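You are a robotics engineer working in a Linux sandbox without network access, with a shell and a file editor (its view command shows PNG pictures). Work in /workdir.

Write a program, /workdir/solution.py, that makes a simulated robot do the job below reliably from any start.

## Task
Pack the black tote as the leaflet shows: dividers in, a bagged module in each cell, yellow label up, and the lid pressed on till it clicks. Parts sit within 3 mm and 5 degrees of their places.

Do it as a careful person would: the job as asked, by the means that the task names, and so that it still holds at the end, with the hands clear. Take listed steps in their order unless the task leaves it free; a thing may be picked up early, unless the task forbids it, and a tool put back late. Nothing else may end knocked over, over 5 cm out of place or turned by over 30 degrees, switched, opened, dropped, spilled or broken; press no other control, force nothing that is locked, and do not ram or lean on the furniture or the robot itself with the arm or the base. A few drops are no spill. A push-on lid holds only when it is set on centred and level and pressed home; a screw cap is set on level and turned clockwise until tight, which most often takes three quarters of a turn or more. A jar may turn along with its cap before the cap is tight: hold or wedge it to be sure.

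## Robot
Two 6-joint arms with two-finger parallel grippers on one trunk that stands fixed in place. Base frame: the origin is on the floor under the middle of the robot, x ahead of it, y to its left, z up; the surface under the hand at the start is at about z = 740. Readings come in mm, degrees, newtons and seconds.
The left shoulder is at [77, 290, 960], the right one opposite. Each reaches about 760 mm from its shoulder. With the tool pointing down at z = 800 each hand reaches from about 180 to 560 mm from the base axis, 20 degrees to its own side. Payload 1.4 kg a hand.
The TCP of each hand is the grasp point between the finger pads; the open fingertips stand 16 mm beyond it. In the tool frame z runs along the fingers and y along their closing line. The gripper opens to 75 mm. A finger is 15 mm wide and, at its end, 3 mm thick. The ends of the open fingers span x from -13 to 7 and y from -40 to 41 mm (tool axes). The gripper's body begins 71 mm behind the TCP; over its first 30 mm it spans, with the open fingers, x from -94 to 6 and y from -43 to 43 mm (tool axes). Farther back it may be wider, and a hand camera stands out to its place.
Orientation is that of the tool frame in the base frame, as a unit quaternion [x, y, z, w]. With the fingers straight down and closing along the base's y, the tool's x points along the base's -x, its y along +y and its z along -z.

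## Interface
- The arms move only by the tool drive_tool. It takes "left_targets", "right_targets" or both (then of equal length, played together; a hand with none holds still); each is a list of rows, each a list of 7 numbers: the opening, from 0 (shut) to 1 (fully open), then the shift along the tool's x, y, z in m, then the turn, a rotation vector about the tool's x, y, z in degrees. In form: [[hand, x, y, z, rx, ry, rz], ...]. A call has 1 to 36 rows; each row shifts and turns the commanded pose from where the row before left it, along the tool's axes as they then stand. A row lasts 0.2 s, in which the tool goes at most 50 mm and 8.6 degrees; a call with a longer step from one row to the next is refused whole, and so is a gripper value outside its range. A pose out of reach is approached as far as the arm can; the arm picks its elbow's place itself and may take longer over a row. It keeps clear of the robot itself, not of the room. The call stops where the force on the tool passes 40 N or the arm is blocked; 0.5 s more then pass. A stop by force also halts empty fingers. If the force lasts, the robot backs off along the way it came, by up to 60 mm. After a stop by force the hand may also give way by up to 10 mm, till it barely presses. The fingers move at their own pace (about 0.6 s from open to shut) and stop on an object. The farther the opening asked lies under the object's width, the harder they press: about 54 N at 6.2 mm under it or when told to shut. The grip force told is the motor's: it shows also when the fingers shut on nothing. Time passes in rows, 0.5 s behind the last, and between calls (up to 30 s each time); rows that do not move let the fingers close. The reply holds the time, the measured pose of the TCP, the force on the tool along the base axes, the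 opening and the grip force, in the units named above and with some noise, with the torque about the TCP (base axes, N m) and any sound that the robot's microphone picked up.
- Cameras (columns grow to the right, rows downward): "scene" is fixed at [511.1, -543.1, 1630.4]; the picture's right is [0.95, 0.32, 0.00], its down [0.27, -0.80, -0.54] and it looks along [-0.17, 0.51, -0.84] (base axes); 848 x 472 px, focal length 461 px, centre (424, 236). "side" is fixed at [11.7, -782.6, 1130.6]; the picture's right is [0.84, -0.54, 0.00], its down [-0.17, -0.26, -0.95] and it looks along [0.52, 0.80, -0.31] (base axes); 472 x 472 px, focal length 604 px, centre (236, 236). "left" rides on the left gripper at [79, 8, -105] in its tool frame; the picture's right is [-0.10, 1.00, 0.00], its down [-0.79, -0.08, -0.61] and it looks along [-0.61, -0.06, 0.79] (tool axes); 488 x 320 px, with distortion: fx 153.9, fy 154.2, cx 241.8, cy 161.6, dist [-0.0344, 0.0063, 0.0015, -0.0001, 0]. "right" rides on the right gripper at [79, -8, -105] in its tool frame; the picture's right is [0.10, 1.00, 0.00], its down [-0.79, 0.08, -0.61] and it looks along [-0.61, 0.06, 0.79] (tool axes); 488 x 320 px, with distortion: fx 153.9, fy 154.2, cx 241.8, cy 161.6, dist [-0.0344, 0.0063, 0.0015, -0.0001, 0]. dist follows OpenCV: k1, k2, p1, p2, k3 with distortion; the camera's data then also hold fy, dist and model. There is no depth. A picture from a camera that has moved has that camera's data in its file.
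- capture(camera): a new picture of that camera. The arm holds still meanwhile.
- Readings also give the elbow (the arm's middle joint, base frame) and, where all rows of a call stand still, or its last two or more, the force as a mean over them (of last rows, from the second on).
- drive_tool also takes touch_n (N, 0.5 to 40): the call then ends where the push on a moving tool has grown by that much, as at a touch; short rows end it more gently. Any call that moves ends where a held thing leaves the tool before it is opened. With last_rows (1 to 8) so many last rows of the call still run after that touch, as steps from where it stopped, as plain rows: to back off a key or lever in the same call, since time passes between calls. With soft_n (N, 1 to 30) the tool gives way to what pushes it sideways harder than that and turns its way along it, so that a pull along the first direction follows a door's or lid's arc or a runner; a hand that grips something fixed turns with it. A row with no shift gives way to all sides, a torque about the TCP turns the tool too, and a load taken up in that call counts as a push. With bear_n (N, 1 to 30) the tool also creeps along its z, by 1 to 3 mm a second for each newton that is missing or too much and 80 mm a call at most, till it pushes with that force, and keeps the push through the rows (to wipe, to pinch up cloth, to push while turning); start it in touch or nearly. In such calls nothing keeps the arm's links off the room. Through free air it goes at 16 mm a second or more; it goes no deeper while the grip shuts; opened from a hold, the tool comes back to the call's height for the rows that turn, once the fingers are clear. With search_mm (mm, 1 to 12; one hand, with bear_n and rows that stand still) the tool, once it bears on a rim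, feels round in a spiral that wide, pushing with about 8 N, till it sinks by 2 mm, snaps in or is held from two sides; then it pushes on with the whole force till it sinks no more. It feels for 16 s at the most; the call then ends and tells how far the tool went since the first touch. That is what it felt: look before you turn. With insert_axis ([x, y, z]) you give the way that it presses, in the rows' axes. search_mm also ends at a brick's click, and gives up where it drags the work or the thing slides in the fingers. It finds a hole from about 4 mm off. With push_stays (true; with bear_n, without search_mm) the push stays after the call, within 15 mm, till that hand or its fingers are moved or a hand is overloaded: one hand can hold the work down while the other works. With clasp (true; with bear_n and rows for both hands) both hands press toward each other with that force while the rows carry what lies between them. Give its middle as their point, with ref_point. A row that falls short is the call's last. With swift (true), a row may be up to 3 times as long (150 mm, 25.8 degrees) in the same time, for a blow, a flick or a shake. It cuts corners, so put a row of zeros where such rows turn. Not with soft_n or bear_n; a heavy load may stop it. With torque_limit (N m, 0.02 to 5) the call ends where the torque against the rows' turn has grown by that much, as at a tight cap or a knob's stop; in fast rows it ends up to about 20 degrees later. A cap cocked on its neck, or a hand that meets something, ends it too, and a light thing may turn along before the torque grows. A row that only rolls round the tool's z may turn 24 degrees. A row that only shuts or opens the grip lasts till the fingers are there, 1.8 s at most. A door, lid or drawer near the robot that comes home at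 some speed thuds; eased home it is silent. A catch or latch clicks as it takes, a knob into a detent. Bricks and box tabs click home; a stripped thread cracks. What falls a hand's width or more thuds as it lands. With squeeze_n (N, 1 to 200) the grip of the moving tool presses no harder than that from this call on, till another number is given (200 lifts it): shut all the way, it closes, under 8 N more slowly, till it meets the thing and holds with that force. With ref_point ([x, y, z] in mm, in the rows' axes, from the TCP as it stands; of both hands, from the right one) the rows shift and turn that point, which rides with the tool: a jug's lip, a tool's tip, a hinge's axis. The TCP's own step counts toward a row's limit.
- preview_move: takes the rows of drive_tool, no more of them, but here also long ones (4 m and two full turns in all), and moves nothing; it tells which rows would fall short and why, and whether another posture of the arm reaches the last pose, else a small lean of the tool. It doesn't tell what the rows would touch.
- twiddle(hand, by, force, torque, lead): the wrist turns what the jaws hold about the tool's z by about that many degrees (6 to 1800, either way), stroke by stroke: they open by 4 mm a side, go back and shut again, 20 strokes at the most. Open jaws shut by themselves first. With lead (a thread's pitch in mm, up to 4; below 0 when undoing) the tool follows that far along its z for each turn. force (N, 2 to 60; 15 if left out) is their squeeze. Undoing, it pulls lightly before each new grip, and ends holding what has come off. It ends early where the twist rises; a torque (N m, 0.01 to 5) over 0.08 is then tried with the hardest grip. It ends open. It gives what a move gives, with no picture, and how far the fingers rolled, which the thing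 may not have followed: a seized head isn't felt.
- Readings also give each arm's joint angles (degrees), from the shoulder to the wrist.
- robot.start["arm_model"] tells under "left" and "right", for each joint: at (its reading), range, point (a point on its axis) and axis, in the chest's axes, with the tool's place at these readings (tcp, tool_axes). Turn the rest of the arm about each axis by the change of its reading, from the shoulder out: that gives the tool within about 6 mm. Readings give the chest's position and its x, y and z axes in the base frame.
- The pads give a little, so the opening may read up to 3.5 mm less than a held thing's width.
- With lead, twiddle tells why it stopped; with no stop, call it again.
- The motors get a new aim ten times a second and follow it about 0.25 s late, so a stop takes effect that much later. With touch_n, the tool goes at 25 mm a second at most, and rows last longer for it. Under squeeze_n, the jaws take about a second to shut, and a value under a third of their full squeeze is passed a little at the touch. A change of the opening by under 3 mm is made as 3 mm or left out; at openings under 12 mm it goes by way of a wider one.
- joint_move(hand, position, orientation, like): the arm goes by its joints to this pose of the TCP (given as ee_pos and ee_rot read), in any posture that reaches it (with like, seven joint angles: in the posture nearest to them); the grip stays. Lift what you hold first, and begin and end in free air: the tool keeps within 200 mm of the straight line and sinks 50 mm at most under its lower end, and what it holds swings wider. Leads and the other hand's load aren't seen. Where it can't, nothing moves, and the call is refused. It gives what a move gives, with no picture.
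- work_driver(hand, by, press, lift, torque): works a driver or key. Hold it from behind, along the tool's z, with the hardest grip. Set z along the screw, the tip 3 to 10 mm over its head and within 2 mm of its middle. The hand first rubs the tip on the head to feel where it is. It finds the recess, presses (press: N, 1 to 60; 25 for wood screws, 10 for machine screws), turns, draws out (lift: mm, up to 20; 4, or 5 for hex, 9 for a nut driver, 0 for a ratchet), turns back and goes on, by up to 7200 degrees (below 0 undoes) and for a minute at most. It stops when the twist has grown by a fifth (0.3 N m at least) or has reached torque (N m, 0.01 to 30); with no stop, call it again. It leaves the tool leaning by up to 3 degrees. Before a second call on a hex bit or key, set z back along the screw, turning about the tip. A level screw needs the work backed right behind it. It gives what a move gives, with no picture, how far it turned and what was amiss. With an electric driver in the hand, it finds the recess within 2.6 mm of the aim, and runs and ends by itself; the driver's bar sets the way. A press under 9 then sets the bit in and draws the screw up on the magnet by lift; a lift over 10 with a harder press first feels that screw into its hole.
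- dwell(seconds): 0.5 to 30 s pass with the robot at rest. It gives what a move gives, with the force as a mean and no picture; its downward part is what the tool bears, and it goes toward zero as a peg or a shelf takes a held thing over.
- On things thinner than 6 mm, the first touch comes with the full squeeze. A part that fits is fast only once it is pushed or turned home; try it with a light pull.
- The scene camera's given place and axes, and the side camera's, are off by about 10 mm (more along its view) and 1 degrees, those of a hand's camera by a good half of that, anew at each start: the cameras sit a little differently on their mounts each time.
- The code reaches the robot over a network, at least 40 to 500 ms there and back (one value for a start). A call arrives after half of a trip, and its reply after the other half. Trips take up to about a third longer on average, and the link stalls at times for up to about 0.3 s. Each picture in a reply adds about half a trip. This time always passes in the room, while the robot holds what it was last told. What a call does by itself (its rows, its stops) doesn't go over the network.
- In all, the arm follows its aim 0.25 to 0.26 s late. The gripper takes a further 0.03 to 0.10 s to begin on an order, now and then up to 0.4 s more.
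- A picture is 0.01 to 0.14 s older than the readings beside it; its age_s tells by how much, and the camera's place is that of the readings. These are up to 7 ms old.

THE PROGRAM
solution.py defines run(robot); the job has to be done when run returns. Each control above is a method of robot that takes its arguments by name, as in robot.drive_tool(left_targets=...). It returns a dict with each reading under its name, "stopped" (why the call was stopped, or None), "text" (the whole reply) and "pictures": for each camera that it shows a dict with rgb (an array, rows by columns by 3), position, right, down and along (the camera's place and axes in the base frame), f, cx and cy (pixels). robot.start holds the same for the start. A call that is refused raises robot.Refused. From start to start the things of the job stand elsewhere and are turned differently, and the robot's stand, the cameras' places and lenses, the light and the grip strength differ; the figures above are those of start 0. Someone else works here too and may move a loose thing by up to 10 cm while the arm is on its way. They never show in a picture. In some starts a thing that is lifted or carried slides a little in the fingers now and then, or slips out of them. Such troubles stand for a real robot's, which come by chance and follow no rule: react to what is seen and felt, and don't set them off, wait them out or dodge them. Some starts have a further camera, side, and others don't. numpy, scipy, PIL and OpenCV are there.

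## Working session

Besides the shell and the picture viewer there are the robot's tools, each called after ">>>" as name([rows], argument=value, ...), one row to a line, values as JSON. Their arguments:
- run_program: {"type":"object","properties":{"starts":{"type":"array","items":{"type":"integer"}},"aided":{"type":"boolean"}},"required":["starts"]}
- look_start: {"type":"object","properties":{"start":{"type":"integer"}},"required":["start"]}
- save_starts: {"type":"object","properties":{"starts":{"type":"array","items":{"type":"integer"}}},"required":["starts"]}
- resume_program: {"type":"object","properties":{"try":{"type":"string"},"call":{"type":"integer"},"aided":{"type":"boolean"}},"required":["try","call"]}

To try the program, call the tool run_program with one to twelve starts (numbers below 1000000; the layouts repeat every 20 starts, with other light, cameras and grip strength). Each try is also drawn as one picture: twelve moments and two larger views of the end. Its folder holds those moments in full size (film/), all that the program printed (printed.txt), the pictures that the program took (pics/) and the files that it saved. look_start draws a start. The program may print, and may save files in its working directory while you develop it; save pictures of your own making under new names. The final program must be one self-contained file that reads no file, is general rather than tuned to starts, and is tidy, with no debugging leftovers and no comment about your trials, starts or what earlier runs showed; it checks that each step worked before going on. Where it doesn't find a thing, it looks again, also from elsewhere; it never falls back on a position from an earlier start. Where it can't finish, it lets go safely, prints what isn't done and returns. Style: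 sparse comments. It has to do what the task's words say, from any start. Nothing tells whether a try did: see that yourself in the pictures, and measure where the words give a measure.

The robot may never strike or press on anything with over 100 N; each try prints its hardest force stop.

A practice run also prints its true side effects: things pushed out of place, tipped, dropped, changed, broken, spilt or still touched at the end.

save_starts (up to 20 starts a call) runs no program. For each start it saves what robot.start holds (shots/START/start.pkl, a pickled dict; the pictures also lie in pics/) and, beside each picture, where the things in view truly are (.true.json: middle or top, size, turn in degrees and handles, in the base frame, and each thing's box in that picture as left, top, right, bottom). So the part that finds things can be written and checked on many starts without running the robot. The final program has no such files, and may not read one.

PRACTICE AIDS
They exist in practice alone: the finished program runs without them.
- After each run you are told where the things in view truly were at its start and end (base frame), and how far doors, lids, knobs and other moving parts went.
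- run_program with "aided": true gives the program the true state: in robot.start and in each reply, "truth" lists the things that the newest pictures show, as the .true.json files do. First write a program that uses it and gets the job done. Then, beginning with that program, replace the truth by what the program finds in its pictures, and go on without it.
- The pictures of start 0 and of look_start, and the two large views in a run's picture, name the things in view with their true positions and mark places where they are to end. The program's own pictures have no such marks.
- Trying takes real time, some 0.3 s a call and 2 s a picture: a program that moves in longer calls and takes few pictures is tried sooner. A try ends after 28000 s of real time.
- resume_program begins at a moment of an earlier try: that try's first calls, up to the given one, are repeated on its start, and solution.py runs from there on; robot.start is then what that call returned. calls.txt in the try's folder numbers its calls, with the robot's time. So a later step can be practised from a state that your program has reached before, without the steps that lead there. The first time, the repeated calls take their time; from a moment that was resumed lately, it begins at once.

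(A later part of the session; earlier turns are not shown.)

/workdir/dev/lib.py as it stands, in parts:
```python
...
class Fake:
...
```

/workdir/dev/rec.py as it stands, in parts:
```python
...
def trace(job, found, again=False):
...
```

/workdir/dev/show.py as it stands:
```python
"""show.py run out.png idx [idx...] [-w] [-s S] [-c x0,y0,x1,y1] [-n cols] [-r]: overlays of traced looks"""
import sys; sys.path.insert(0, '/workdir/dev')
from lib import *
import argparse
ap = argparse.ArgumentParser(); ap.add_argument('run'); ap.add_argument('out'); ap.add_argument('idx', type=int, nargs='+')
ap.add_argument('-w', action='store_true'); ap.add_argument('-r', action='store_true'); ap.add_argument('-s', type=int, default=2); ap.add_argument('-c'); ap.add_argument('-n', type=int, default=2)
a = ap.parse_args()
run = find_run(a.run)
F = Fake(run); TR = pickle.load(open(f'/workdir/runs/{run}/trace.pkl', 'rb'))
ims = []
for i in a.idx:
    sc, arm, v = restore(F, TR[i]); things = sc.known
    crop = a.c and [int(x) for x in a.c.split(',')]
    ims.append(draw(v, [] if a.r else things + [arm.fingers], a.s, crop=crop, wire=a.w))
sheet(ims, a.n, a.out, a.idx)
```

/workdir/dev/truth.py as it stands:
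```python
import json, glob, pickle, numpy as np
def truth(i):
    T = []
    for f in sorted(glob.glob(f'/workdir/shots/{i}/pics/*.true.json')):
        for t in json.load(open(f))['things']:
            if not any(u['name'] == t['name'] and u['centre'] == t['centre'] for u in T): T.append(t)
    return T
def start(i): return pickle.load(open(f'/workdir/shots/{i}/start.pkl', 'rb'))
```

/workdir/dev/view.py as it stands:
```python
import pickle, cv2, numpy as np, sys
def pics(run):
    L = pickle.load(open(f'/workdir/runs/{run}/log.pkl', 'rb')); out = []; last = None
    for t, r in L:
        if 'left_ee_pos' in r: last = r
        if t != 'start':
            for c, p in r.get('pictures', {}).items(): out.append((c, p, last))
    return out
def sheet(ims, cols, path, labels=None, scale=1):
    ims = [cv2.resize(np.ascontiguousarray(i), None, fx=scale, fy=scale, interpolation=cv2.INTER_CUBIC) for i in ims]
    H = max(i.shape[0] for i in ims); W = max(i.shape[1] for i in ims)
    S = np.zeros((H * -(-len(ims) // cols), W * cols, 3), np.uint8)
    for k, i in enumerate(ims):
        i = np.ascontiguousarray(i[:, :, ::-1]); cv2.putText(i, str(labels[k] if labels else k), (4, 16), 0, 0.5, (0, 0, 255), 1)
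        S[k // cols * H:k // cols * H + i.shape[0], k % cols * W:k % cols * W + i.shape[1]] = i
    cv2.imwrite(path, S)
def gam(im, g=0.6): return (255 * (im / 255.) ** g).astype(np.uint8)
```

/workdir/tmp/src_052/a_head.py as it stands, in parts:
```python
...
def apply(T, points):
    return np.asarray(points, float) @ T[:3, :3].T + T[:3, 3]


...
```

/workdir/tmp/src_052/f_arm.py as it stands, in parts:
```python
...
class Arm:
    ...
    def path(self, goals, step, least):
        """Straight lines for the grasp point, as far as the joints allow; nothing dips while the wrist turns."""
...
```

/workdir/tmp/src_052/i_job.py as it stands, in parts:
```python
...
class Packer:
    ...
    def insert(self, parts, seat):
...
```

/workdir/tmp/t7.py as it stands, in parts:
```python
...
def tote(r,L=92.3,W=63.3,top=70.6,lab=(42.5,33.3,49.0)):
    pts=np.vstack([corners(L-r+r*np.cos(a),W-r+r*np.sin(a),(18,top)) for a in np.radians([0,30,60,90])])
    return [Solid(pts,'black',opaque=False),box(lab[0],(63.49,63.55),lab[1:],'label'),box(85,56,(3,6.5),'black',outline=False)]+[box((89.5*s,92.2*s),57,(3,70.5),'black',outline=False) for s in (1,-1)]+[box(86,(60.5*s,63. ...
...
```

```bash
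cd /workdir; python3 dev/drops.py -v runs/061_start457 runs/061_start449; grep -n -E "plan|SETBACK|release|PLACED|meet|gripped|held|SNAP|doubt|slid|TEXT|search" runs/061_start457/log.txt | awk -F: '$1>270' | cut -c1-220 | head -120
```

```text
start457 73 l [46.5 44.5] esterr [-0.2  0.8] at release [0.5 0.5] h 27.0 tilt 1.0 drop [ 0. -1.] end [ 0.5 -0.5] end esterr [0.4 1.1] (45, 47)
start457 95 l [15.5 44.5] esterr [ 0.6 -0.1] at release [-0.5 -0.5] h 15.0 tilt 2.0 drop [0. 1.] end [-0.5  0.5] end esterr [1.3 0.2] (26, 26)
start457 109 r [-15.5  44.5] esterr [0.1 0.3] at release [ 0.5 -0.5] h 15.0 tilt 0.0 drop [0. 0.] end [ 0.5 -0.5] end esterr [0.6 0.1] (102, 107)
start457 123 r [-46.5  44.5] esterr [0.3 1. ] at release [-0.5 -0.5] h 26.0 tilt 0.0 drop [0. 0.] end [-0.5 -0.5] end esterr [0.2 0.9] (71, 74)
start449 55 l [46.5 44.5] esterr [ 1.3 -0.1] at release [-0.5  0.5] h 30.0 tilt 1.0 drop [0. 0.] end [-0.5  0.5] end esterr [ 0.2 -0.2] (113, 121)
start449 71 r [15.5 44.5] esterr [-0.1  0.1] at release [ 0.5 -0.5] h 27.0 tilt 1.0 drop [ 1. -1.] end [ 1.5 -1.5] end esterr [0.3 0.3] (74, 88)
start449 83 r [-15.5  44.5] esterr [ 1.4 -0.8] at release [-1.5  1.5] h 15.0 tilt 1.0 drop [0. 0.] end [-1.5  1.5] end esterr [0.6 0. ] (55, 63)
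start449 95 r [-46.5  44.5] esterr [0. 0.] at release [-0.5  0.5] h 26.0 tilt 0.0 drop [1. 1.] end [0.5 1.5] end esterr [-0.3 -0.3] (47, 48)
start449 107 r [ 46.5 -44.5] esterr [-0.2  0.3] at release [ 0.5 -0.5] h 27.0 tilt 1.0 drop [0. 0.] end [ 0.5 -0.5] end esterr [ 0.1 -0. ] (47, 54)
start449 121 r [ 15.5 -44.5] esterr [ 1.5 -2. ] at release [-1.5  1.5] h 17.0 tilt 0.0 drop [0. 0.] end [-1.5  1.5] end esterr [ 0.6 -0.1] (45, 48)
start449 137 r [-15.5 -44.5] esterr [-0.2 -0.1] at release [0.5 0.5] h 15.0 tilt 0.0 drop [0. 0.] end [0.5 0.5] end esterr [ 0.2 -0.4] (82, 86)
start449 151 r [-46.5 -44.5] esterr [ 0.2 -0.8] at release [-0.5  0.5] h 28.0 tilt 0.0 drop [0. 0.] end [-0.5  0.5] end esterr [ 0.4 -0.9] (87, 90)
inner 6 (outward +) esterr, at release, drop, end, end esterr
 mean [ 0.11  0.28 -0.17 -0.33  0.17  0.    0.   -0.33  0.15  0.19 17.33] 
 std  [0.86 0.84 0.94 0.9  0.37 0.58 1.12 1.07 0.69 0.14 4.38]
outer 6 (outward +) esterr, at release, drop, end, end esterr
 mean [ 0.06  0.37  0.33  0.17 -0.17  0.    0.17  0.17  0.08  0.41 27.33] 
 std  [0.54 0.52 0.37 0.47 0.37 0.58 0.47 0.75 0.29 0.58 1.37]
271:p103 held (125,127) (166,173) in tote [43.5 13.9 74.7 0.4 0.5 180.0]
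275:p105 held (124,126) (171,174) in tote [44.6 16.2 72.8 0.2 0.2 -179.9]
282:p107 held (91,99) (174,182) in tote [45.0 16.6 43.6 0.5 0.4 -179.9]
291:p109 held (90,96) (196,200) in tote [44.3 14.9 21.5 0.2 0.0 179.8]
293:p109 release 761.50 [0.2 0.6 14.5 0.0 -0.1 -0.2] [0.2 0.2 0.6] 6.89
295:p111 PLACED module (102,107) [0.4 1.0 0.0 -0.1 0.0 -0.4]
296:p111 SNAP 471 879.20
297:p111 plan module 3.63 (right,[0.0 0.0 62.9],[0.0 -35.0 0.0])
300:p113 gripped 20.00 35.50 [-7.9 0.8 0.7] [0.1 -0.3 -0.3 -0.2 -0.1 0.0]
301:p115 held (122,136) (178,181) in tote [40.9 43.3 88.8 -0.1 0.4 -0.7]
306:p117 held (137,137) (184,188) in tote [44.1 46.1 75.2 -0.2 0.1 0.2]
314:p119 held (83,90) (211,219) in tote [46.3 46.8 46.4 -0.1 0.0 0.1]
323:p121 held (64,70) (212,216) in tote [45.1 48.5 28.9 0.2 0.1 0.2]
330:p123 held (66,73) (202,217) in tote [45.0 46.7 32.8 0.0 -0.1 0.0]
332:p123 release 772.50 [-0.1 0.2 25.8 0.0 -0.1 0.0] [2.5 1.2 -0.8] 8.43
334:p125 PLACED module (71,74) [-0.2 0.3 0.0 -0.0 0.0 -0.0]
335:p125 SNAP 531 976.90
336:p125 plan module 43.36 (right,[0.0 0.0 63.3],[0.0 -20.0 0.0]) (left,[13.0 0.0 -4.0],[0.0 180.0 0.0]) (right,[32.0 0.0 58.9],[0.0 -82.0 0.0])
339:p127 gripped 20.30 35.10 [-3.0 0.5 -0.6] [0.1 1.3 0.6 -0.2 -0.0 0.1]
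340:p127 plan module 42.66 (right,[-0.1 0.0 63.9],[0.0 -20.0 0.0]) (left,[13.0 0.0 -4.0],[0.0 180.0 0.0]) (right,[32.0 0.0 58.9],[0.0 -82.0 0.0])
341:p129 meet False (113,114) [1.1 -121.3 84.5 0.7 -0.5 0.2]
342:p131 meet False (61,63) [-0.8 1.0 35.4 -0.2 -0.1 -0.6]
343:p133 meet False (54,55) [0.4 -0.9 -0.0 -0.3 0.2 -0.3]
344:p133 gripped 20.00 34.70 [0.2 -0.8 0.2] [-0.3 -0.0 -0.2 -0.4 0.2 -0.2]
345:p133 plan module 25.01 (left,[13.3 0.0 -3.8],[0.0 179.8 0.0]) (right,[32.0 0.0 58.9],[0.0 -82.0 0.0])
346:p135 meet False (112,112) [1.6 120.0 82.8 1.0 0.2 0.1]
347:p137 meet False (60,60) [0.7 0.0 36.6 -0.1 -0.0 0.0]
348:p139 meet False (60,65) [-1.0 0.5 -0.0 -0.0 0.3 0.0]
349:p139 gripped 20.00 34.80 [0.9 0.7 0.4] [0.1 1.2 -2.3 -0.0 0.1 -0.3]
350:p139 plan module 0.00 (right,[34.3 0.0 58.6],[0.0 -82.1 0.0])
352:p141 held (101,104) (208,259) in tote [-40.4 -43.5 86.7 0.3 0.6 -0.5]
357:p143 held (91,93) (196,250) in tote [-44.9 -45.6 75.0 0.4 0.1 -0.2]
365:p145 held (13,14) (210,234) in tote [-46.3 -46.2 47.8 0.1 -0.1 0.1]
370:p145 doubt ((57,97),(59,94))
371:p147 held (0,0) (179,224) in tote [-45.4 -47.2 36.5 -0.0 -0.1 0.2]
373:p149 held (0,0) (194,225) in tote [-45.5 -46.1 36.4 0.4 -0.1 0.2]
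374:p149 SETBACK the module and the tote are not seen together
375:p149 plan module 0.00 (right,[33.5 0.0 58.6],[-0.1 -82.3 -0.1])
376:p151 held (99,104) (169,228) in tote [-45.9 -46.7 88.3 0.2 -0.0 -0.0]
381:p151 doubt ((59,102),(58,103))
382:p153 held (87,92) (147,203) in tote [-45.3 -47.4 74.2 -0.1 -0.1 0.2]
390:p155 held (12,13) (167,187) in tote [-45.7 -46.3 45.4 0.3 0.1 -0.3]
398:p157 held (3,4) (143,182) in tote [-45.1 -46.7 35.5 -0.1 -0.0 0.3]
399:p159 held (0,0) (142,185) in tote [-45.3 -47.8 41.6 0.1 0.1 0.5]
400:p159 SETBACK the module and the tote are not seen together
401:p159 plan module 0.00 (right,[33.6 0.0 58.8],[-0.1 -82.0 -0.1])
402:p161 held (109,123) (167,224) in tote [-45.1 -46.6 88.8 -0.2 -0.0 0.1]
407:p163 held (101,109) (159,192) in tote [-45.3 -45.6 74.1 0.3 -0.3 -0.2]
414:p165 held (17,19) (174,184) in tote [-45.0 -45.0 48.5 0.6 0.0 0.1]
421:p167 held (2,4) (129,158) in tote [-45.5 -46.0 32.0 -0.2 -0.2 0.1]
422:p169 held (0,0) (127,160) in tote [-45.0 -43.7 31.8 0.6 -0.2 0.2]
423:p169 SETBACK the module and the tote are not seen together
424:p169 plan module 0.00 (right,[33.6 0.0 58.5],[-0.1 -81.9 -0.1])
425:p171 held (110,117) (164,219) in tote [-44.5 -49.2 97.0 -0.7 -0.3 -0.0]
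431:p171 doubt ((19,112),(58,107))
432:p173 held (75,113) (139,202) in tote [-54.8 -44.1 74.4 0.3 0.6 0.9]
438:p175 held (54,89) (159,192) in tote [-46.8 -46.3 71.1 0.2 -0.5 -0.3]
446:p175 SETBACK the module does not go in
447:p175 plan module 0.00 (right,[33.8 0.0 58.8],[-0.2 -81.6 -0.0])
449:p177 held (90,111) (221,276) in tote [-44.6 -47.2 99.0 -0.2 -0.1 -0.8]
455:p177 slid [0.1 -0.1 2.0 -0.1 1.3 0.0] (61,99) (77,99)
456:p179 held (77,99) (192,246) in tote [-45.0 -43.4 73.9 0.4 1.4 -0.5]
461:p179 doubt ((18,107),(59,111))
462:p181 held (47,101) (184,257) in tote [-66.7 -42.0 76.6 -0.0 1.5 -0.7]
470:p181 doubt ((40,100),(35,112))
471:p183 held (60,87) (160,241) in tote [-46.0 -50.4 76.9 -0.3 -0.2 1.2]
480:p183 doubt ((43,111),(72,126))
481:p185 held (50,93) (194,272) in tote [-64.8 -34.7 77.9 0.0 0.0 -1.0]
488:p185 doubt ((26,112),(10,106))
489:p187 held (53,109) (145,254) in tote [-45.6 -47.2 78.6 -0.1 1.3 -0.3]
495:p187 SETBACK the module does not go in
496:p187 plan module 1.45 (right,[33.1 0.0 57.2],[-0.2 -82.2 -0.0])
499:p187 doubt ((42,315),(262,424))
500:p189 held (75,117) (173,221) in tote [-27.4 -54.1 95.2 -0.1 -1.6 0.0]
507:p189 doubt ((55,112),(61,114))
508:p191 held (77,109) (138,210) in tote [-45.4 -46.4 79.6 0.1 0.3 0.0]
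516:p191 SETBACK the module does not go in
517:p191 plan module 0.19 (right,[32.8 0.0 57.8],[-0.2 -82.8 -0.0])
519:p193 held (88,136) (168,215) in tote [-43.3 -45.8 97.6 -0.0 0.0 -0.1]
525:p195 held (52,105) (149,194) in tote [-44.1 -44.7 71.6 0.2 -0.1 -0.3]
529:p195 slid [-0.6 -0.1 3.5 -0.1 2.8 0.0] (47,96) (62,81)
530:p197 held (62,81) (174,192) in tote [-44.5 -45.0 72.9 0.3 3.0 -0.1]
536:p199 held (54,74) (165,183) in tote [-45.0 -47.6 71.3 -0.0 0.0 -0.2]
543:p199 SETBACK the module does not go in
544:p199 plan module 61.48 (right,[30.8 0.1 56.0],[-0.1 -85.3 -0.1]) (left,[0.0 0.0 -5.3],[0.0 160.0 0.0]) (right,[32.0 0.0 58.9],[0.0 -82.0 0.0])
545:p199 slid [-0.2 0.1 -1.1 0.1 -6.6 -0.1] (55,106) (83,102)
546:p201 meet False (83,102) [1.7 -122.8 79.9 0.7 -6.8 -0.1]
547:p203 meet False (74,89) [-2.3 2.9 35.8 -0.1 -0.4 -0.2]
548:p205 meet False (69,88) [-1.0 -0.3 1.2 0.0 -0.2 -0.1]
549:p205 gripped 20.00 34.90 [-0.3 0.3 0.1] [1.0 -0.2 -0.2 -0.1 0.1 0.0]
550:p205 plan module 26.54 (left,[-1.0 0.0 -5.4],[0.0 159.9 0.0]) (right,[32.0 0.0 58.9],[0.0 -82.0 0.0])
551:p207 meet False (132,135) [4.6 117.8 88.8 0.6 4.2 0.6]
552:p209 meet False (56,57) [-1.3 -1.1 35.4 -0.1 -0.1 -0.2]
553:p211 meet False (50,53) [-1.2 -1.0 4.1 0.3 -0.0 0.3]
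554:p211 gripped 20.00 35.30 [1.9 -0.2 0.3] [-0.1 0.3 -0.2 -0.1 -0.1 -0.4]
555:p211 plan module 2.79 (right,[32.2 0.0 58.7],[0.0 -81.9 0.0])
557:p213 held (102,112) (184,216) in tote [-38.4 -41.8 85.3 0.4 1.6 0.0]
565:p215 held (87,92) (158,200) in tote [-44.9 -46.3 73.2 0.0 -0.1 0.2]
573:p217 held (15,17) (153,186) in tote [-46.6 -46.0 46.7 0.2 -0.1 -0.0]
582:p217 doubt ((54,93),(57,95))
583:p219 held (0,0) (134,174) in tote [-46.7 -46.0 33.8 0.4 0.1 0.0]
584:p221 held (0,0) (136,175) in tote [-46.3 -46.3 34.0 0.4 0.0 0.2]
585:p221 SETBACK the module and the tote are not seen together
586:p221 plan module 2.60 (right,[29.9 -0.0 57.8],[0.3 -82.7 -0.1])
587:p223 held (101,108) (234,258) in tote [-44.7 -46.5 87.4 -0.1 0.1 0.1]
592:p225 held (85,91) (198,244) in tote [-44.0 -46.9 73.9 -0.2 0.0 0.2]
600:p227 held (13,14) (203,233) in tote [-44.5 -46.9 48.3 -0.1 -0.1 0.2]
604:p229 held (0,0) (186,229) in tote [-44.4 -46.4 36.7 0.1 -0.0 0.4]
605:p231 held (0,0) (189,229) in tote [-44.6 -46.0 36.8 0.3 -0.1 0.2]
606:p231 SETBACK the module and the tote are not seen together
607:p231 plan module 0.89 (right,[29.6 -0.0 57.8],[0.3 -82.9 -0.2])
608:p233 held (105,113) (186,230) in tote [-44.6 -47.4 93.6 -0.3 -0.0 0.1]
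614:p235 held (91,97) (161,200) in tote [-45.0 -46.4 74.3 0.1 -0.1 -0.0]
622:p237 held (13,14) (162,185) in tote [-45.0 -45.9 47.8 0.3 -0.1 0.1]
630:p239 held (0,0) (137,176) in tote [-44.9 -46.3 35.6 0.2 -0.1 0.1]
632:p239 doubt ((58,97),(59,98))
633:p241 held (0,0) (135,180) in tote [-44.9 -46.3 36.7 0.3 -0.1 0.1]
634:p241 SETBACK the module and the tote are not seen together
635:p241 plan module 0.18 (right,[29.7 -0.0 58.1],[0.2 -82.8 -0.2])
636:p243 held (107,113) (183,228) in tote [-44.9 -48.7 93.4 -0.7 -0.1 0.2]
```

```bash
cd /workdir; python3 dev/show.py 061_start457 tmp/a.png 144 145 146 147 -s 2; python3 dev/show.py 060_start437 tmp/b.png 140 141 -s 2;  python3 -c "
import cv2,numpy as np
cv2.imwrite('tmp/c.png',np.vstack([cv2.imread('tmp/a.png'),cv2.imread('tmp/b.png')]))"
python3 - <<'E'
import sys; sys.path.insert(0,'/workdir/dev')
from lib import *
for run,rng in ('061_start457',range(140,200,2)),('060_start437',range(134,144,2)):
    F=Fake(run); TR=pickle.load(open(f'/workdir/runs/{run}/trace.pkl','rb'))
    for i in rng:
        r=[r for n,r in F.L[:TR[i]['call']] if 'left_ee_pos' in r][-1]
        print(i,np.round(r['right_joint angles']),r['right_ee_pos'],r['left_ee_pos'])
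E
ls -la --time-style=full-iso runs/061_start457 runs/061_start449 | head -30; uptime
```

```text
140 [  7.  68.   0.  47.  21.  12. -48.] [624.4, -70.7, 885.2] [516.1, 28.1, 903.8]
142 [  7.  71.   0.  45.  22.  11. -50.] [626.1, -75.7, 874.1] [516.3, 27.8, 904.0]
144 [  7.  74.   0.  45.  20.  11. -52.] [625.9, -75.6, 846.8] [516.7, 27.5, 904.3]
146 [  7.  75.   0.  45.  18.  11. -51.] [626.6, -75.1, 835.2] [516.8, 27.3, 904.4]
148 [  7.  75.   0.  45.  19.  11. -51.] [625.7, -75.4, 835.1] [516.9, 27.2, 904.4]
150 [  7.  70.   0.  42.  26.  11. -51.] [626.1, -75.7, 887.2] [481.8, 29.5, 879.5]
152 [  7.  71.   0.  43.  24.  11. -52.] [626.6, -75.9, 873.8] [481.9, 29.4, 879.5]
154 [  7.  73.   0.  46.  18.  11. -50.] [625.1, -74.6, 844.4] [482.5, 28.8, 879.9]
156 [  7.  75.   0.  46.  18.  11. -51.] [625.5, -74.7, 834.6] [482.6, 28.6, 879.8]
158 [  7.  75.   0.  43.  22.  11. -53.] [626.3, -74.6, 840.3] [482.6, 28.6, 879.7]
160 [  7.  70.   0.  43.  26.  11. -52.] [625.2, -74.1, 887.6] [459.8, 3.1, 883.6]
162 [  7.  70.   0.  45.  22.  11. -50.] [624.7, -73.8, 873.4] [459.8, 2.9, 883.6]
164 [  7.  74.   0.  45.  21.  11. -52.] [624.0, -73.7, 847.1] [459.9, 2.7, 883.5]
166 [  7.  75.   0.  46.  17.  11. -51.] [625.0, -74.3, 832.0] [459.9, 2.6, 883.4]
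168 [  7.  75.   0.  46.  18.  11. -51.] [623.6, -74.8, 831.6] [460.4, 2.6, 882.1]
170 [  7.  70.   0.  42.  27.  11. -52.] [627.1, -73.1, 895.9] [463.3, 36.9, 882.2]
172 [  7.  72.   0.  41.  28.  11. -54.] [625.4, -74.0, 874.6] [463.4, 36.8, 882.2]
174 [  8.  70.   0.  48.  15.  12. -46.] [627.5, -66.4, 873.2] [463.4, 36.5, 882.2]
176 [  8.  69.   0.  43.  24.  12. -49.] [627.6, -66.5, 897.9] [514.9, 28.2, 907.5]
178 [  8.  72.   0.  41.  26.  12. -52.] [626.3, -67.2, 871.8] [515.0, 27.9, 907.6]
180 [  7.  73.   0.  40.  26.  11. -52.] [628.3, -68.7, 875.5] [515.1, 27.8, 907.7]
182 [  9.  73.   0.  42.  14.  11. -43.] [630.9, -52.2, 876.1] [515.1, 27.3, 907.9]
184 [  9.  70.   0.  49.   6.  12. -39.] [628.7, -53.4, 872.7] [515.2, 27.1, 907.8]
186 [ 10.  76.   0.  38.  12.  12. -39.] [637.4, -37.3, 874.3] [515.2, 27.0, 907.7]
188 [ 10.  72.   0.  41.  11.  11. -37.] [633.1, -39.9, 894.6] [481.7, 28.6, 881.6]
190 [  8.  72.   0.  41.  22.  11. -49.] [626.2, -60.1, 877.8] [481.0, 28.8, 881.5]
192 [  8.  70.   0.  42.  23.  11. -48.] [626.3, -63.6, 895.6] [458.3, 2.1, 883.3]
194 [  8.  72.   0.  42.  22.  11. -49.] [627.0, -65.5, 871.7] [458.5, 1.8, 883.4]
196 [  8.  74.   0.  39.  26.  11. -51.] [627.6, -66.1, 869.6] [458.5, 1.6, 883.6]
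198 [  7.  71.   0.  48.   9.   9. -42.] [628.9, -71.6, 870.6] [458.6, 1.4, 883.6]
134 [  7.  67.   0.  48.  21.  12. -48.] [623.3, -72.6, 886.3] [517.6, 26.5, 903.3]
136 [  7.  71.   0.  43.  26.  11. -53.] [626.5, -76.7, 875.4] [517.7, 26.3, 903.3]
138 [  7.  74.   0.  44.  22.  11. -53.] [626.8, -77.9, 847.3] [517.7, 26.1, 903.3]
140 [  7.  74.   0.  46.  18.  11. -51.] [626.0, -76.8, 833.4] [518.0, 26.0, 903.5]
142 [  7.  72.   0.  46.  20.  11. -50.] [624.9, -76.9, 853.6] [518.0, 25.9, 903.5]
runs/061_start449:
total 90916
drwxr-xr-x   4 agent agent     4096 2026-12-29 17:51:33.395497543 +0000 .
drwxr-xr-x 150 agent agent     4096 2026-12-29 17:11:41.735604950 +0000 ..
-rw-r--r--   1 agent agent    15956 1970-01-01 00:00:00.000000000 +0000 calls.txt
drwxr-xr-x   2 agent agent     4096 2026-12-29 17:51:33.339497546 +0000 film
-rw-r--r--   1 agent agent  1589626 1970-01-01 00:00:00.000000000 +0000 film.png
-rw-r--r--   1 agent agent 88316172 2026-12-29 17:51:04.035498862 +0000 log.pkl
-rw-r--r--   1 agent agent    25289 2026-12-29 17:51:04.060713197 +0000 log.txt
drwxr-xr-x   2 agent agent    16384 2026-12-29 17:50:48.560504819 +0000 pics
-rw-r--r--   1 agent agent       44 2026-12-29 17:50:54.479499291 +0000 printed.txt
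-rw-r--r--   1 agent agent  2405076 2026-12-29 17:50:54.427499293 +0000 snaps.pkl
-rw-r--r--   1 agent agent    95036 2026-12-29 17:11:41.743960461 +0000 solution.py
-rw-r--r--   1 agent agent   600218 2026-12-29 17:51:04.055498861 +0000 trace.pkl

runs/061_start457:
total 134544
drwxr-xr-x   4 agent agent      4096 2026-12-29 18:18:44.083424311 +0000 .
drwxr-xr-x 150 agent agent      4096 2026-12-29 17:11:41.735604950 +0000 ..
-rw-r--r--   1 agent agent     22071 1970-01-01 00:00:00.000000000 +0000 calls.txt
drwxr-xr-x   2 agent agent      4096 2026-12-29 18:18:43.995424315 +0000 film
-rw-r--r--   1 agent agent   1487676 1970-01-01 00:00:00.000000000 +0000 film.png
-rw-r--r--   1 agent agent 133692568 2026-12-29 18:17:57.495426403 +0000 log.pkl
-rw-r--r--   1 agent agent     37166 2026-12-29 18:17:57.521680901 +0000 log.txt
drwxr-xr-x   2 agent agent     20480 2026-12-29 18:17:22.409448610 +0000 pics
-rw-r--r--   1 agent agent       680 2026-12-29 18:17:22.471427976 +0000 printed.txt
-rw-r--r--   1 agent agent   1480739 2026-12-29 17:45:56.276254670 +0000 snaps.pkl
-rw-r--r--   1 agent agent     95036 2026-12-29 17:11:41.634727383 +0000 solution.py
-rw-r--r--   1 agent agent    903464 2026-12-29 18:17:57.519426402 +0000 trace.pkl
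 18:19:28 up 15:43,  0 users,  load average: 0.11, 0.09, 0.12
```

View /workdir/tmp/c.png

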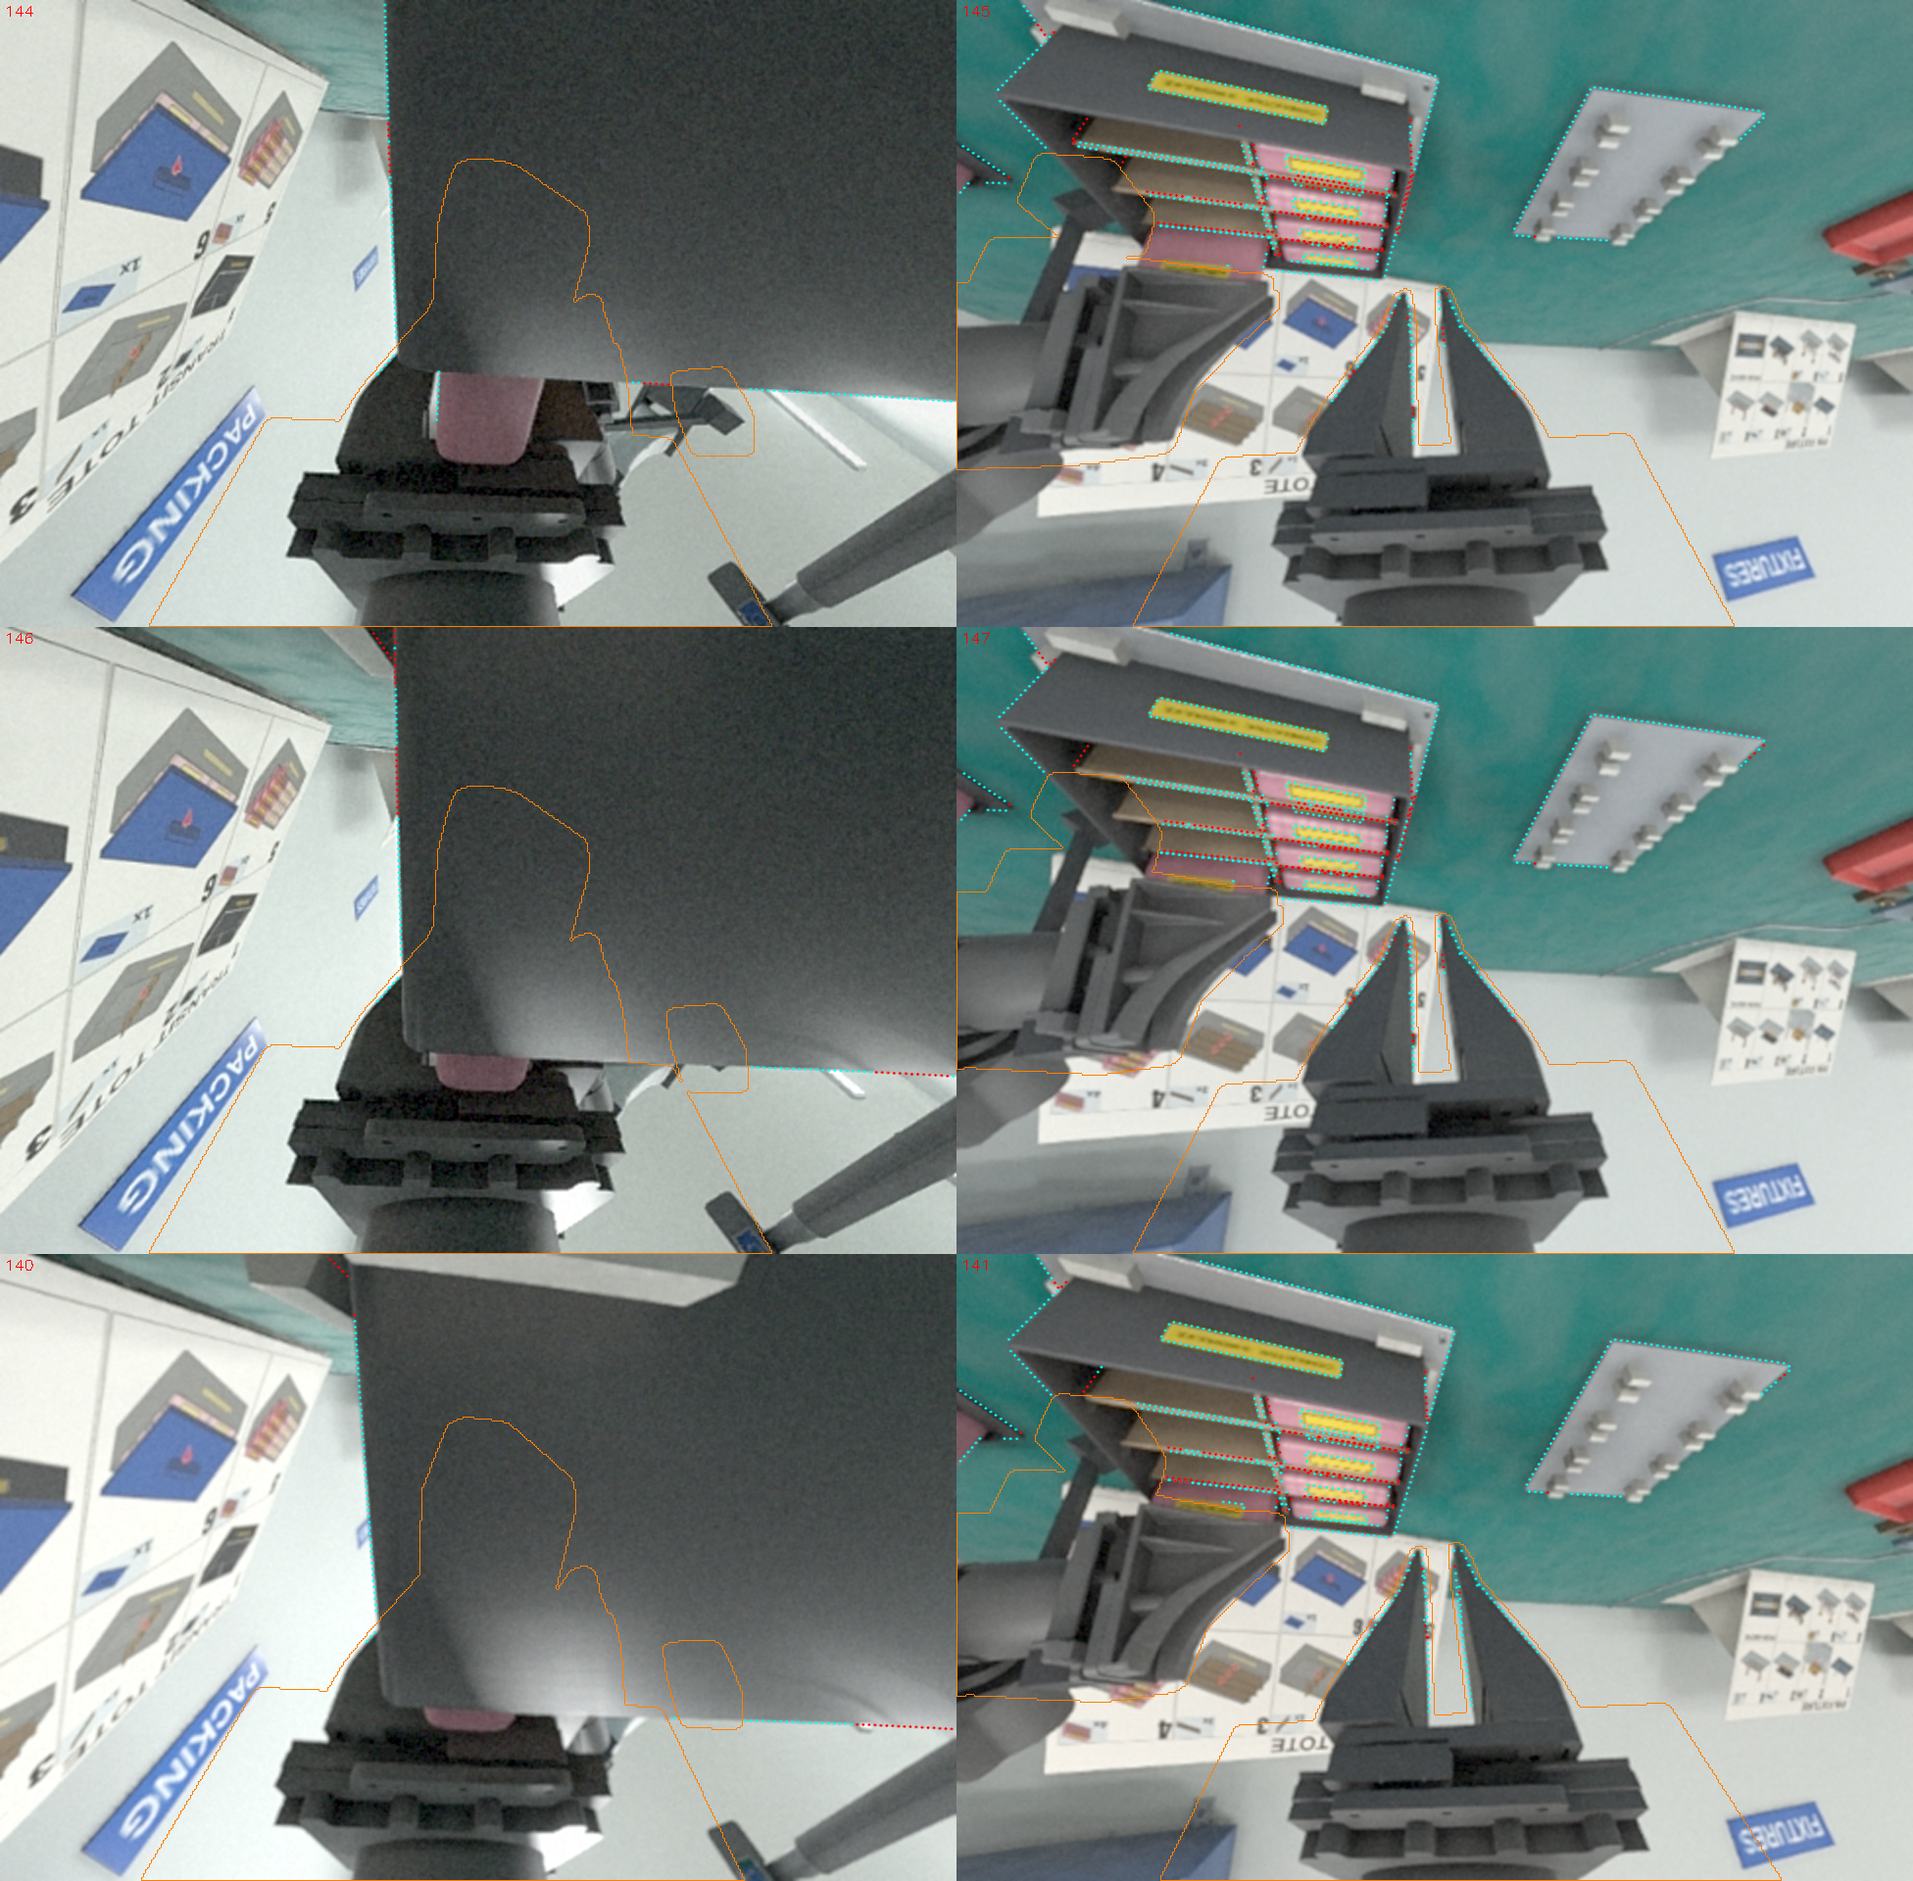

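```bash
cd /workdir && for d in runs/037_* runs/038_* runs/039_* runs/051_* runs/052_* runs/060_* runs/061_*; do echo $d $(date -r $d/solution.py +%H:%M) $(date -r $d +%H:%M) $(wc -l < $d/calls.txt); done; grep -n -E "plan module|release|PLACED|held" runs/061_start457/log.txt | awk -F: '$1>140 && $1<270' | cut -c1-200;  grep -n -E "plan module|release|PLACED|held" runs/061_start449/log.txt | awk -F: '$1>100 && $1<240' | cut -c1-200
```

```text
runs/037_start400 07:27 08:18 778
runs/037_start402 07:27 08:09 676
runs/037_start406 07:27 08:15 766
runs/037_start408 07:27 08:23 758
runs/037_start414 07:27 08:15 729
runs/037_start417 07:27 08:34 829
runs/038_start401 08:47 09:36 708
runs/038_start409 08:48 09:40 780
runs/038_start411 08:47 09:32 695
runs/038_start412 08:47 09:35 684
runs/038_start415 08:48 09:35 710
runs/038_start419 08:47 09:32 691
runs/039_start403 09:43 10:27 655
runs/039_start404 09:43 10:32 748
runs/039_start405 09:43 10:32 683
runs/039_start407 09:43 10:37 710
runs/039_start410 09:43 10:35 769
runs/039_start413 09:43 10:29 732
runs/039_start416 09:43 10:29 731
runs/039_start418 09:43 10:29 702
runs/051_start401 13:44 14:23 746
runs/051_start403 13:44 14:19 656
runs/051_start404 13:44 14:25 767
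runs/052_start423 14:35 15:13 657
runs/052_start426 14:35 15:17 786
runs/052_start428 14:35 15:25 808
runs/052_start429 14:35 15:24 771
runs/052_start434 14:35 15:15 758
runs/052_start437 14:35 15:21 761
runs/060_start437 16:05 17:00 883
runs/061_start449 17:11 17:51 752
runs/061_start457 17:11 18:18 1024
146:p51 release 749.00 [-0.2 -0.0 2.6 0.1 0.0 0.0] [-1.8 0.5 1.1] 2.72
148:p53 PLACED long divider (61,63) [-0.0 -0.0 0.3 0.1 0.3 -0.1]
150:p53 plan module 44.66 (right,[-13.0 0.0 63.3],[0.0 -28.0 0.0]) (left,[32.0 -0.0 58.9],[118.1 -0.0 135.8])
154:p55 plan module 41.33 (right,[-12.1 0.0 64.8],[0.0 -28.4 0.0]) (left,[32.0 -0.0 58.9],[118.1 -0.0 135.8])
159:p61 plan module 24.52 (left,[30.7 -0.0 58.4],[117.7 -0.0 136.1])
160:p63 held (130,132) (209,237) in tote [44.0 -46.6 90.3 -0.5 -0.4 0.5]
166:p65 held (115,123) (173,227) in tote [45.8 -46.1 73.3 0.1 -0.2 0.3]
175:p67 held (71,74) (172,220) in tote [45.1 -47.2 45.8 0.1 -0.1 -0.1]
182:p69 held (56,59) (150,199) in tote [46.2 -47.2 33.9 0.3 -1.0 -0.1]
191:p71 held (65,66) (149,200) in tote [44.5 -46.6 38.2 -0.1 0.3 -0.1]
200:p73 held (59,63) (143,196) in tote [45.9 -46.8 33.5 0.1 -0.1 0.2]
202:p73 release 774.50 [0.8 -0.3 26.5 0.1 -0.1 0.2] [1.4 -0.2 -0.8] 3.91
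206:p75 PLACED module (45,47) [0.0 -0.9 0.0 0.1 0.0 0.3]
208:p75 plan module 25.82 (right,[-25.0 0.0 62.9],[0.0 -35.0 0.0]) (left,[25.0 -0.0 56.9],[108.3 -0.0 143.8])
212:p77 plan module 23.11 (right,[-24.6 0.0 63.4],[0.0 -35.2 0.0]) (left,[25.0 -0.0 56.9],[108.3 -0.0 143.8])
217:p83 plan module 0.00 (left,[24.4 -0.0 56.9],[108.4 -0.0 143.7])
218:p85 held (115,118) (178,201) in tote [42.2 -14.0 88.2 0.0 -0.7 -0.2]
222:p87 held (120,129) (174,200) in tote [45.6 -16.1 77.8 -0.1 -0.1 0.1]
230:p89 held (70,73) (179,207) in tote [44.9 -16.3 46.6 -0.1 0.3 0.1]
238:p91 held (27,31) (126,175) in tote [43.5 -15.4 21.9 0.4 1.9 -1.1]
247:p93 held (28,37) (129,176) in tote [44.1 -14.4 21.6 0.1 0.0 -0.2]
253:p95 held (28,35) (128,176) in tote [43.9 -15.7 20.9 -0.3 0.1 0.0]
255:p95 release 762.50 [-0.6 -0.2 13.9 -0.3 0.1 0.0] [1.7 -0.4 0.1] 5.31
259:p97 PLACED module (26,26) [0.7 -0.8 0.0 0.1 0.0 0.4]
261:p97 plan module 3.76 (right,[13.0 0.0 61.5],[0.0 30.0 0.0])
265:p101 held (127,140) (162,168) in tote [39.2 12.3 95.9 0.9 1.9 179.7]
106:p37 held (168,179) (168,173) in tote [2.2 28.3 88.8 0.3 0.0 -179.8]
113:p39 held (151,166) (165,172) in tote [-0.0 31.3 71.5 0.2 0.0 180.0]
121:p41 held (151,153) (183,200) in tote [-0.4 30.4 45.1 -0.3 -0.3 -179.9]
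129:p41 release 748.00 [-0.6 1.0 1.3 0.1 0.0 0.2] [2.2 -2.3 1.0] 3.72
131:p43 PLACED long divider (132,147) [0.0 0.2 0.4 -0.3 0.1 -0.1]
133:p43 plan module 17.14 (left,[13.0 0.0 61.5],[0.0 30.0 0.0])
137:p47 held (150,153) (215,242) in tote [43.5 -45.7 86.7 -1.9 -0.5 -0.5]
141:p49 held (151,152) (217,245) in tote [44.2 -44.4 76.5 0.1 -0.2 -0.1]
145:p51 held (148,151) (220,246) in tote [44.2 -46.4 74.8 -0.1 -0.0 0.0]
152:p53 held (120,124) (212,242) in tote [44.6 -47.9 47.2 0.2 0.1 0.1]
157:p55 held (113,119) (202,236) in tote [44.8 -47.2 37.5 0.1 0.1 0.1]
159:p55 release 776.50 [-0.3 -0.7 30.5 0.1 0.1 0.1] [2.7 0.0 -0.6] 9.14
161:p57 PLACED module (113,121) [-0.3 0.3 0.1 -0.0 0.0 0.6]
163:p57 plan module 18.20 (right,[-25.0 0.0 60.3],[-61.6 0.0 169.1])
167:p61 held (139,139) (194,199) in tote [35.1 -9.5 72.5 1.3 1.5 -0.6]
171:p63 held (131,135) (191,193) in tote [44.9 -15.9 79.5 -1.7 0.0 0.0]
180:p65 held (106,109) (187,189) in tote [44.9 -13.8 45.4 0.2 -0.0 -0.0]
184:p67 held (97,111) (197,204) in tote [44.0 -14.2 33.3 0.5 0.0 -0.1]
191:p69 held (101,103) (191,194) in tote [44.4 -16.7 34.6 -0.3 -0.1 -0.0]
195:p71 held (100,104) (193,203) in tote [44.2 -16.0 34.1 -0.2 -0.2 -0.0]
197:p71 release 773.50 [-0.3 -0.5 27.1 -0.2 -0.2 -0.0] [1.8 0.1 -0.5] 3.88
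199:p73 PLACED module (74,88) [-1.2 -1.8 0.0 0.1 -0.0 0.3]
201:p73 plan module 3.69 (right,[-25.0 0.0 61.4],[0.0 -50.0 0.0])
206:p77 held (94,108) (204,209) in tote [40.2 11.9 90.7 -0.3 0.5 -0.4]
211:p79 held (101,102) (212,233) in tote [44.1 16.5 71.3 0.1 0.4 -0.1]
218:p81 held (43,60) (244,258) in tote [44.1 16.5 41.6 0.6 -0.0 0.0]
225:p83 held (32,34) (169,228) in tote [45.2 15.6 22.6 -0.1 -0.1 0.1]
227:p83 release 761.50 [0.7 0.1 15.6 -0.1 -0.1 0.1] [-0.7 -0.9 0.5] 7.67
229:p85 PLACED module (55,63) [1.5 0.9 0.1 -0.1 0.0 -0.6]
231:p85 plan module 2.48 (right,[-13.0 0.0 62.3],[0.0 -43.0 0.0])
236:p89 held (90,98) (180,190) in tote [39.7 45.2 89.7 0.1 -0.1 -0.1]
```

```bash
cd /workdir && cat > tmp/t.py <<'E'
import sys; sys.path.insert(0,'/workdir/dev')
from lib import *
np.set_printoptions(precision=1)
for run,rng in ('061_start457',[*range(62,74,2),*range(140,200,2)]),('060_start437',[*range(62,76,2),*range(134,142,2)]):
    F=Fake(run); TR=pickle.load(open(f'/workdir/runs/{run}/trace.pkl','rb'))
    for i in rng:
        t=TR[i]; h=[x for x in t['things'] if x[2]][0]; tote=[x for x in t['things'] if x[0]==1][0]
        tr=F.L[t['call']][1].get('truth',[])+F.L[t['call']+1][1].get('truth',[])
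        c=apply(h[1],[0,0,29]); M=[x for x in tr if 'module' in x['name']]; T=[x for x in tr if 'black tote' in x['name']]
        x=min(M,key=lambda x:np.linalg.norm(x['centre']-c))
        r=[r for n,r in F.L[:t['call']] if 'left_ee_pos' in r][-1]
        print(i,h[2],'est',c-tote[1][:3,3],'err',c-tote[1][:3,3]-(np.array(x['centre'])-[580,-70,740]),x.get('tilt'),np.round(r[h[2]+'_joint angles']))
E
python3 tmp/t.py; python3 dev/show.py 061_start457 tmp/a.png 72 73 172 173 -s 2
```

```text
62 left est [ 46.7  43.4 119.3] err [-0.3 -0.6  0.3] 1 [ 13.  76.   0.  35.  13.  16. -29.]
64 left est [ 46.5  45.2 102.3] err [ 0.5 -0.8  0.3] 1 [ 13.  78.   0.  35.  11.  15. -28.]
66 left est [47.7 44.6 74.8] err [ 0.7 -1.4  0.8] 1 [ 13.  82.   0.  33.   8.  14. -28.]
68 left est [47.8 45.2 62.9] err [ 0.8 -0.8 -0.1] 0 [ 13.  83.   0.  34.   7.  14. -28.]
70 left est [47.  44.2 67.2] err [ 1.  -0.8  0.2] 1 [ 13.  81.   0.  38.  -0.  14. -25.]
72 left est [47.3 45.3 62.5] err [ 0.3 -0.7 -0.5] 1 [ 13.  82.   0.  37.   2.  14. -26.]
140 right est [ 43.5 -40.2 115.7] err [-0.5 -0.2  0.7] 0 [  7.  68.   0.  47.  21.  12. -48.]
142 right est [ 45.6 -45.  104. ] err [-0.4 -1.  -0. ] 0 [  7.  71.   0.  45.  22.  11. -50.]
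144 right est [ 46.1 -46.5  76.8] err [-0.9 -0.5 -0.2] 0 [  7.  74.   0.  45.  20.  11. -52.]
146 right est [ 47.  -45.7  65.5] err [-0.  -0.7  0.5] 1 [  7.  75.   0.  45.  18.  11. -51.]
148 right est [ 46.  -45.8  65.4] err [-0.   0.2  0.4] 1 [  7.  75.   0.  45.  19.  11. -51.]
150 right est [ 46.5 -46.2 117.3] err [-0.5 -0.2  1.3] 1 [  7.  70.   0.  42.  26.  11. -51.]
152 right est [ 47.1 -45.7 103.2] err [0.1 0.3 0.2] 1 [  7.  71.   0.  43.  24.  11. -52.]
154 right est [ 46.1 -46.   74.4] err [ 0.1 -0.   0.4] 1 [  7.  73.   0.  46.  18.  11. -50.]
156 right est [ 46.3 -45.5  64.5] err [0.3 0.5 0.5] 0 [  7.  75.   0.  46.  18.  11. -51.]
158 right est [ 47.4 -45.6  70.6] err [-0.6 -0.6  0.6] 0 [  7.  75.   0.  43.  22.  11. -53.]
160 right est [ 46.2 -45.5 117.8] err [ 0.2 -0.5  0.8] 0 [  7.  70.   0.  43.  26.  11. -52.]
162 right est [ 45.4 -45.7 103.1] err [-0.6 -0.7  0.1] 1 [  7.  70.   0.  45.  22.  11. -50.]
164 right est [ 44.9 -45.3  77.5] err [-0.1 -0.3  0.5] 1 [  7.  74.   0.  45.  21.  11. -52.]
166 right est [ 45.6 -45.9  61. ] err [-0.4 -1.9 -1. ] 1 [  7.  75.   0.  46.  17.  11. -51.]
168 right est [ 43.6 -45.5  60.8] err [-0.4 -0.5 -0.2] 1 [  7.  75.   0.  46.  18.  11. -51.]
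170 right est [ 48.5 -45.  126. ] err [ 0.5 -1.   1. ] 1 [  7.  70.   0.  42.  27.  11. -52.]
172 right est [ 43.9 -54.7 103.4] err [-2.1 -9.7 -0.6] 0 [  7.  72.   0.  41.  28.  11. -54.]
174 right est [ 46.1 -47.4 100.1] err [-2.9 -9.4 -1.9] 1 [  8.  70.   0.  48.  15.  12. -46.]
176 right est [ 46.8 -44.9 128. ] err [-1.2 -8.9  0. ] 0 [  8.  69.   0.  43.  24.  12. -49.]
178 right est [ 43.4 -44.5 102.9] err [-2.6 -7.5  1.9] 1 [  8.  72.   0.  41.  26.  12. -52.]
180 right est [ 41.6 -66.1 105.6] err [ -7.4 -29.1   0.6] 1 [  7.  73.   0.  40.  26.  11. -52.]
182 right est [ 49.9 -46.5 105.9] err [ -3.1 -22.5   1.9] 1 [  9.  73.   0.  42.  14.  11. -43.]
184 right est [ 34.3 -65.  106.9] err [-15.7 -42.    6.9] 1 [  9.  70.   0.  49.   6.  12. -39.]
186 right est [ 46.8 -45.2 107.6] err [-12.2 -35.2   5.6] 1 [ 10.  76.   0.  38.  12.  12. -39.]
188 right est [ 53.9 -28.5 124.2] err [ -1.1 -16.5   1.2] 1 [ 10.  72.   0.  41.  11.  11. -37.]
190 right est [ 46.2 -45.5 108.6] err [ -0.8 -15.5   0.6] 1 [  8.  72.   0.  41.  22.  11. -49.]
192 right est [ 45.6 -43.4 126.6] err [ -1.4 -10.4   0.6] 1 [  8.  70.   0.  42.  23.  11. -48.]
194 right est [ 44.7 -44.3 100.6] err [-3.3 -9.3 -1.4] 1 [  8.  72.   0.  42.  22.  11. -49.]
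196 right est [ 45.1 -43.1 101.9] err [-2.9 -7.1  1.9] 1 [  8.  74.   0.  39.  26.  11. -51.]
198 right est [ 47.5 -45.1 100.3] err [-2.5 -5.1  1.3] 1 [  7.  71.   0.  48.   9.   9. -42.]
62 left est [ 47.3  38.2 119.9] err [-0.7 -1.8 -0.1] 1 [ 14.  76.   0.  35.  10.  15. -27.]
64 left est [ 46.5  44.  102.3] err [-0.5 -1.   0.3] 0 [ 13.  78.   0.  34.  12.  15. -29.]
66 left est [49.2 44.7 78.3] err [ 0.2 -1.3  0.3] 1 [ 13.  82.   0.  32.  11.  15. -30.]
68 left est [47.  48.4 58.9] err [-0.   1.4 -0.1] 0 [ 13.  82.   0.  35.   7.  15. -29.]
70 left est [47.  45.7 65.7] err [-0.   2.7 -0.3] 2 [ 14.  82.   0.  33.  13.  17. -33.]
72 left est [46.  45.6 64.2] err [0.  2.6 0.2] 3 [ 14.  82.   0.  34.  12.  16. -34.]
74 left est [46.7 45.2 63.3] err [-0.3  2.2  0.3] 2 [ 14.  82.   0.  33.  12.  16. -33.]
134 right est [ 41.1 -41.2 115.7] err [-0.9  0.8  0.7] 1 [  7.  67.   0.  48.  21.  12. -48.]
136 right est [ 45.8 -46.  104. ] err [-1.2  0.   0. ] 0 [  7.  71.   0.  43.  26.  11. -53.]
138 right est [ 45.7 -46.4  76.2] err [-0.3  0.6  1.2] 0 [  7.  74.   0.  44.  22.  11. -53.]
140 right est [ 45.3 -46.6  61.7] err [-0.7  0.4 -0.3] 1 [  7.  74.   0.  46.  18.  11. -51.]
```

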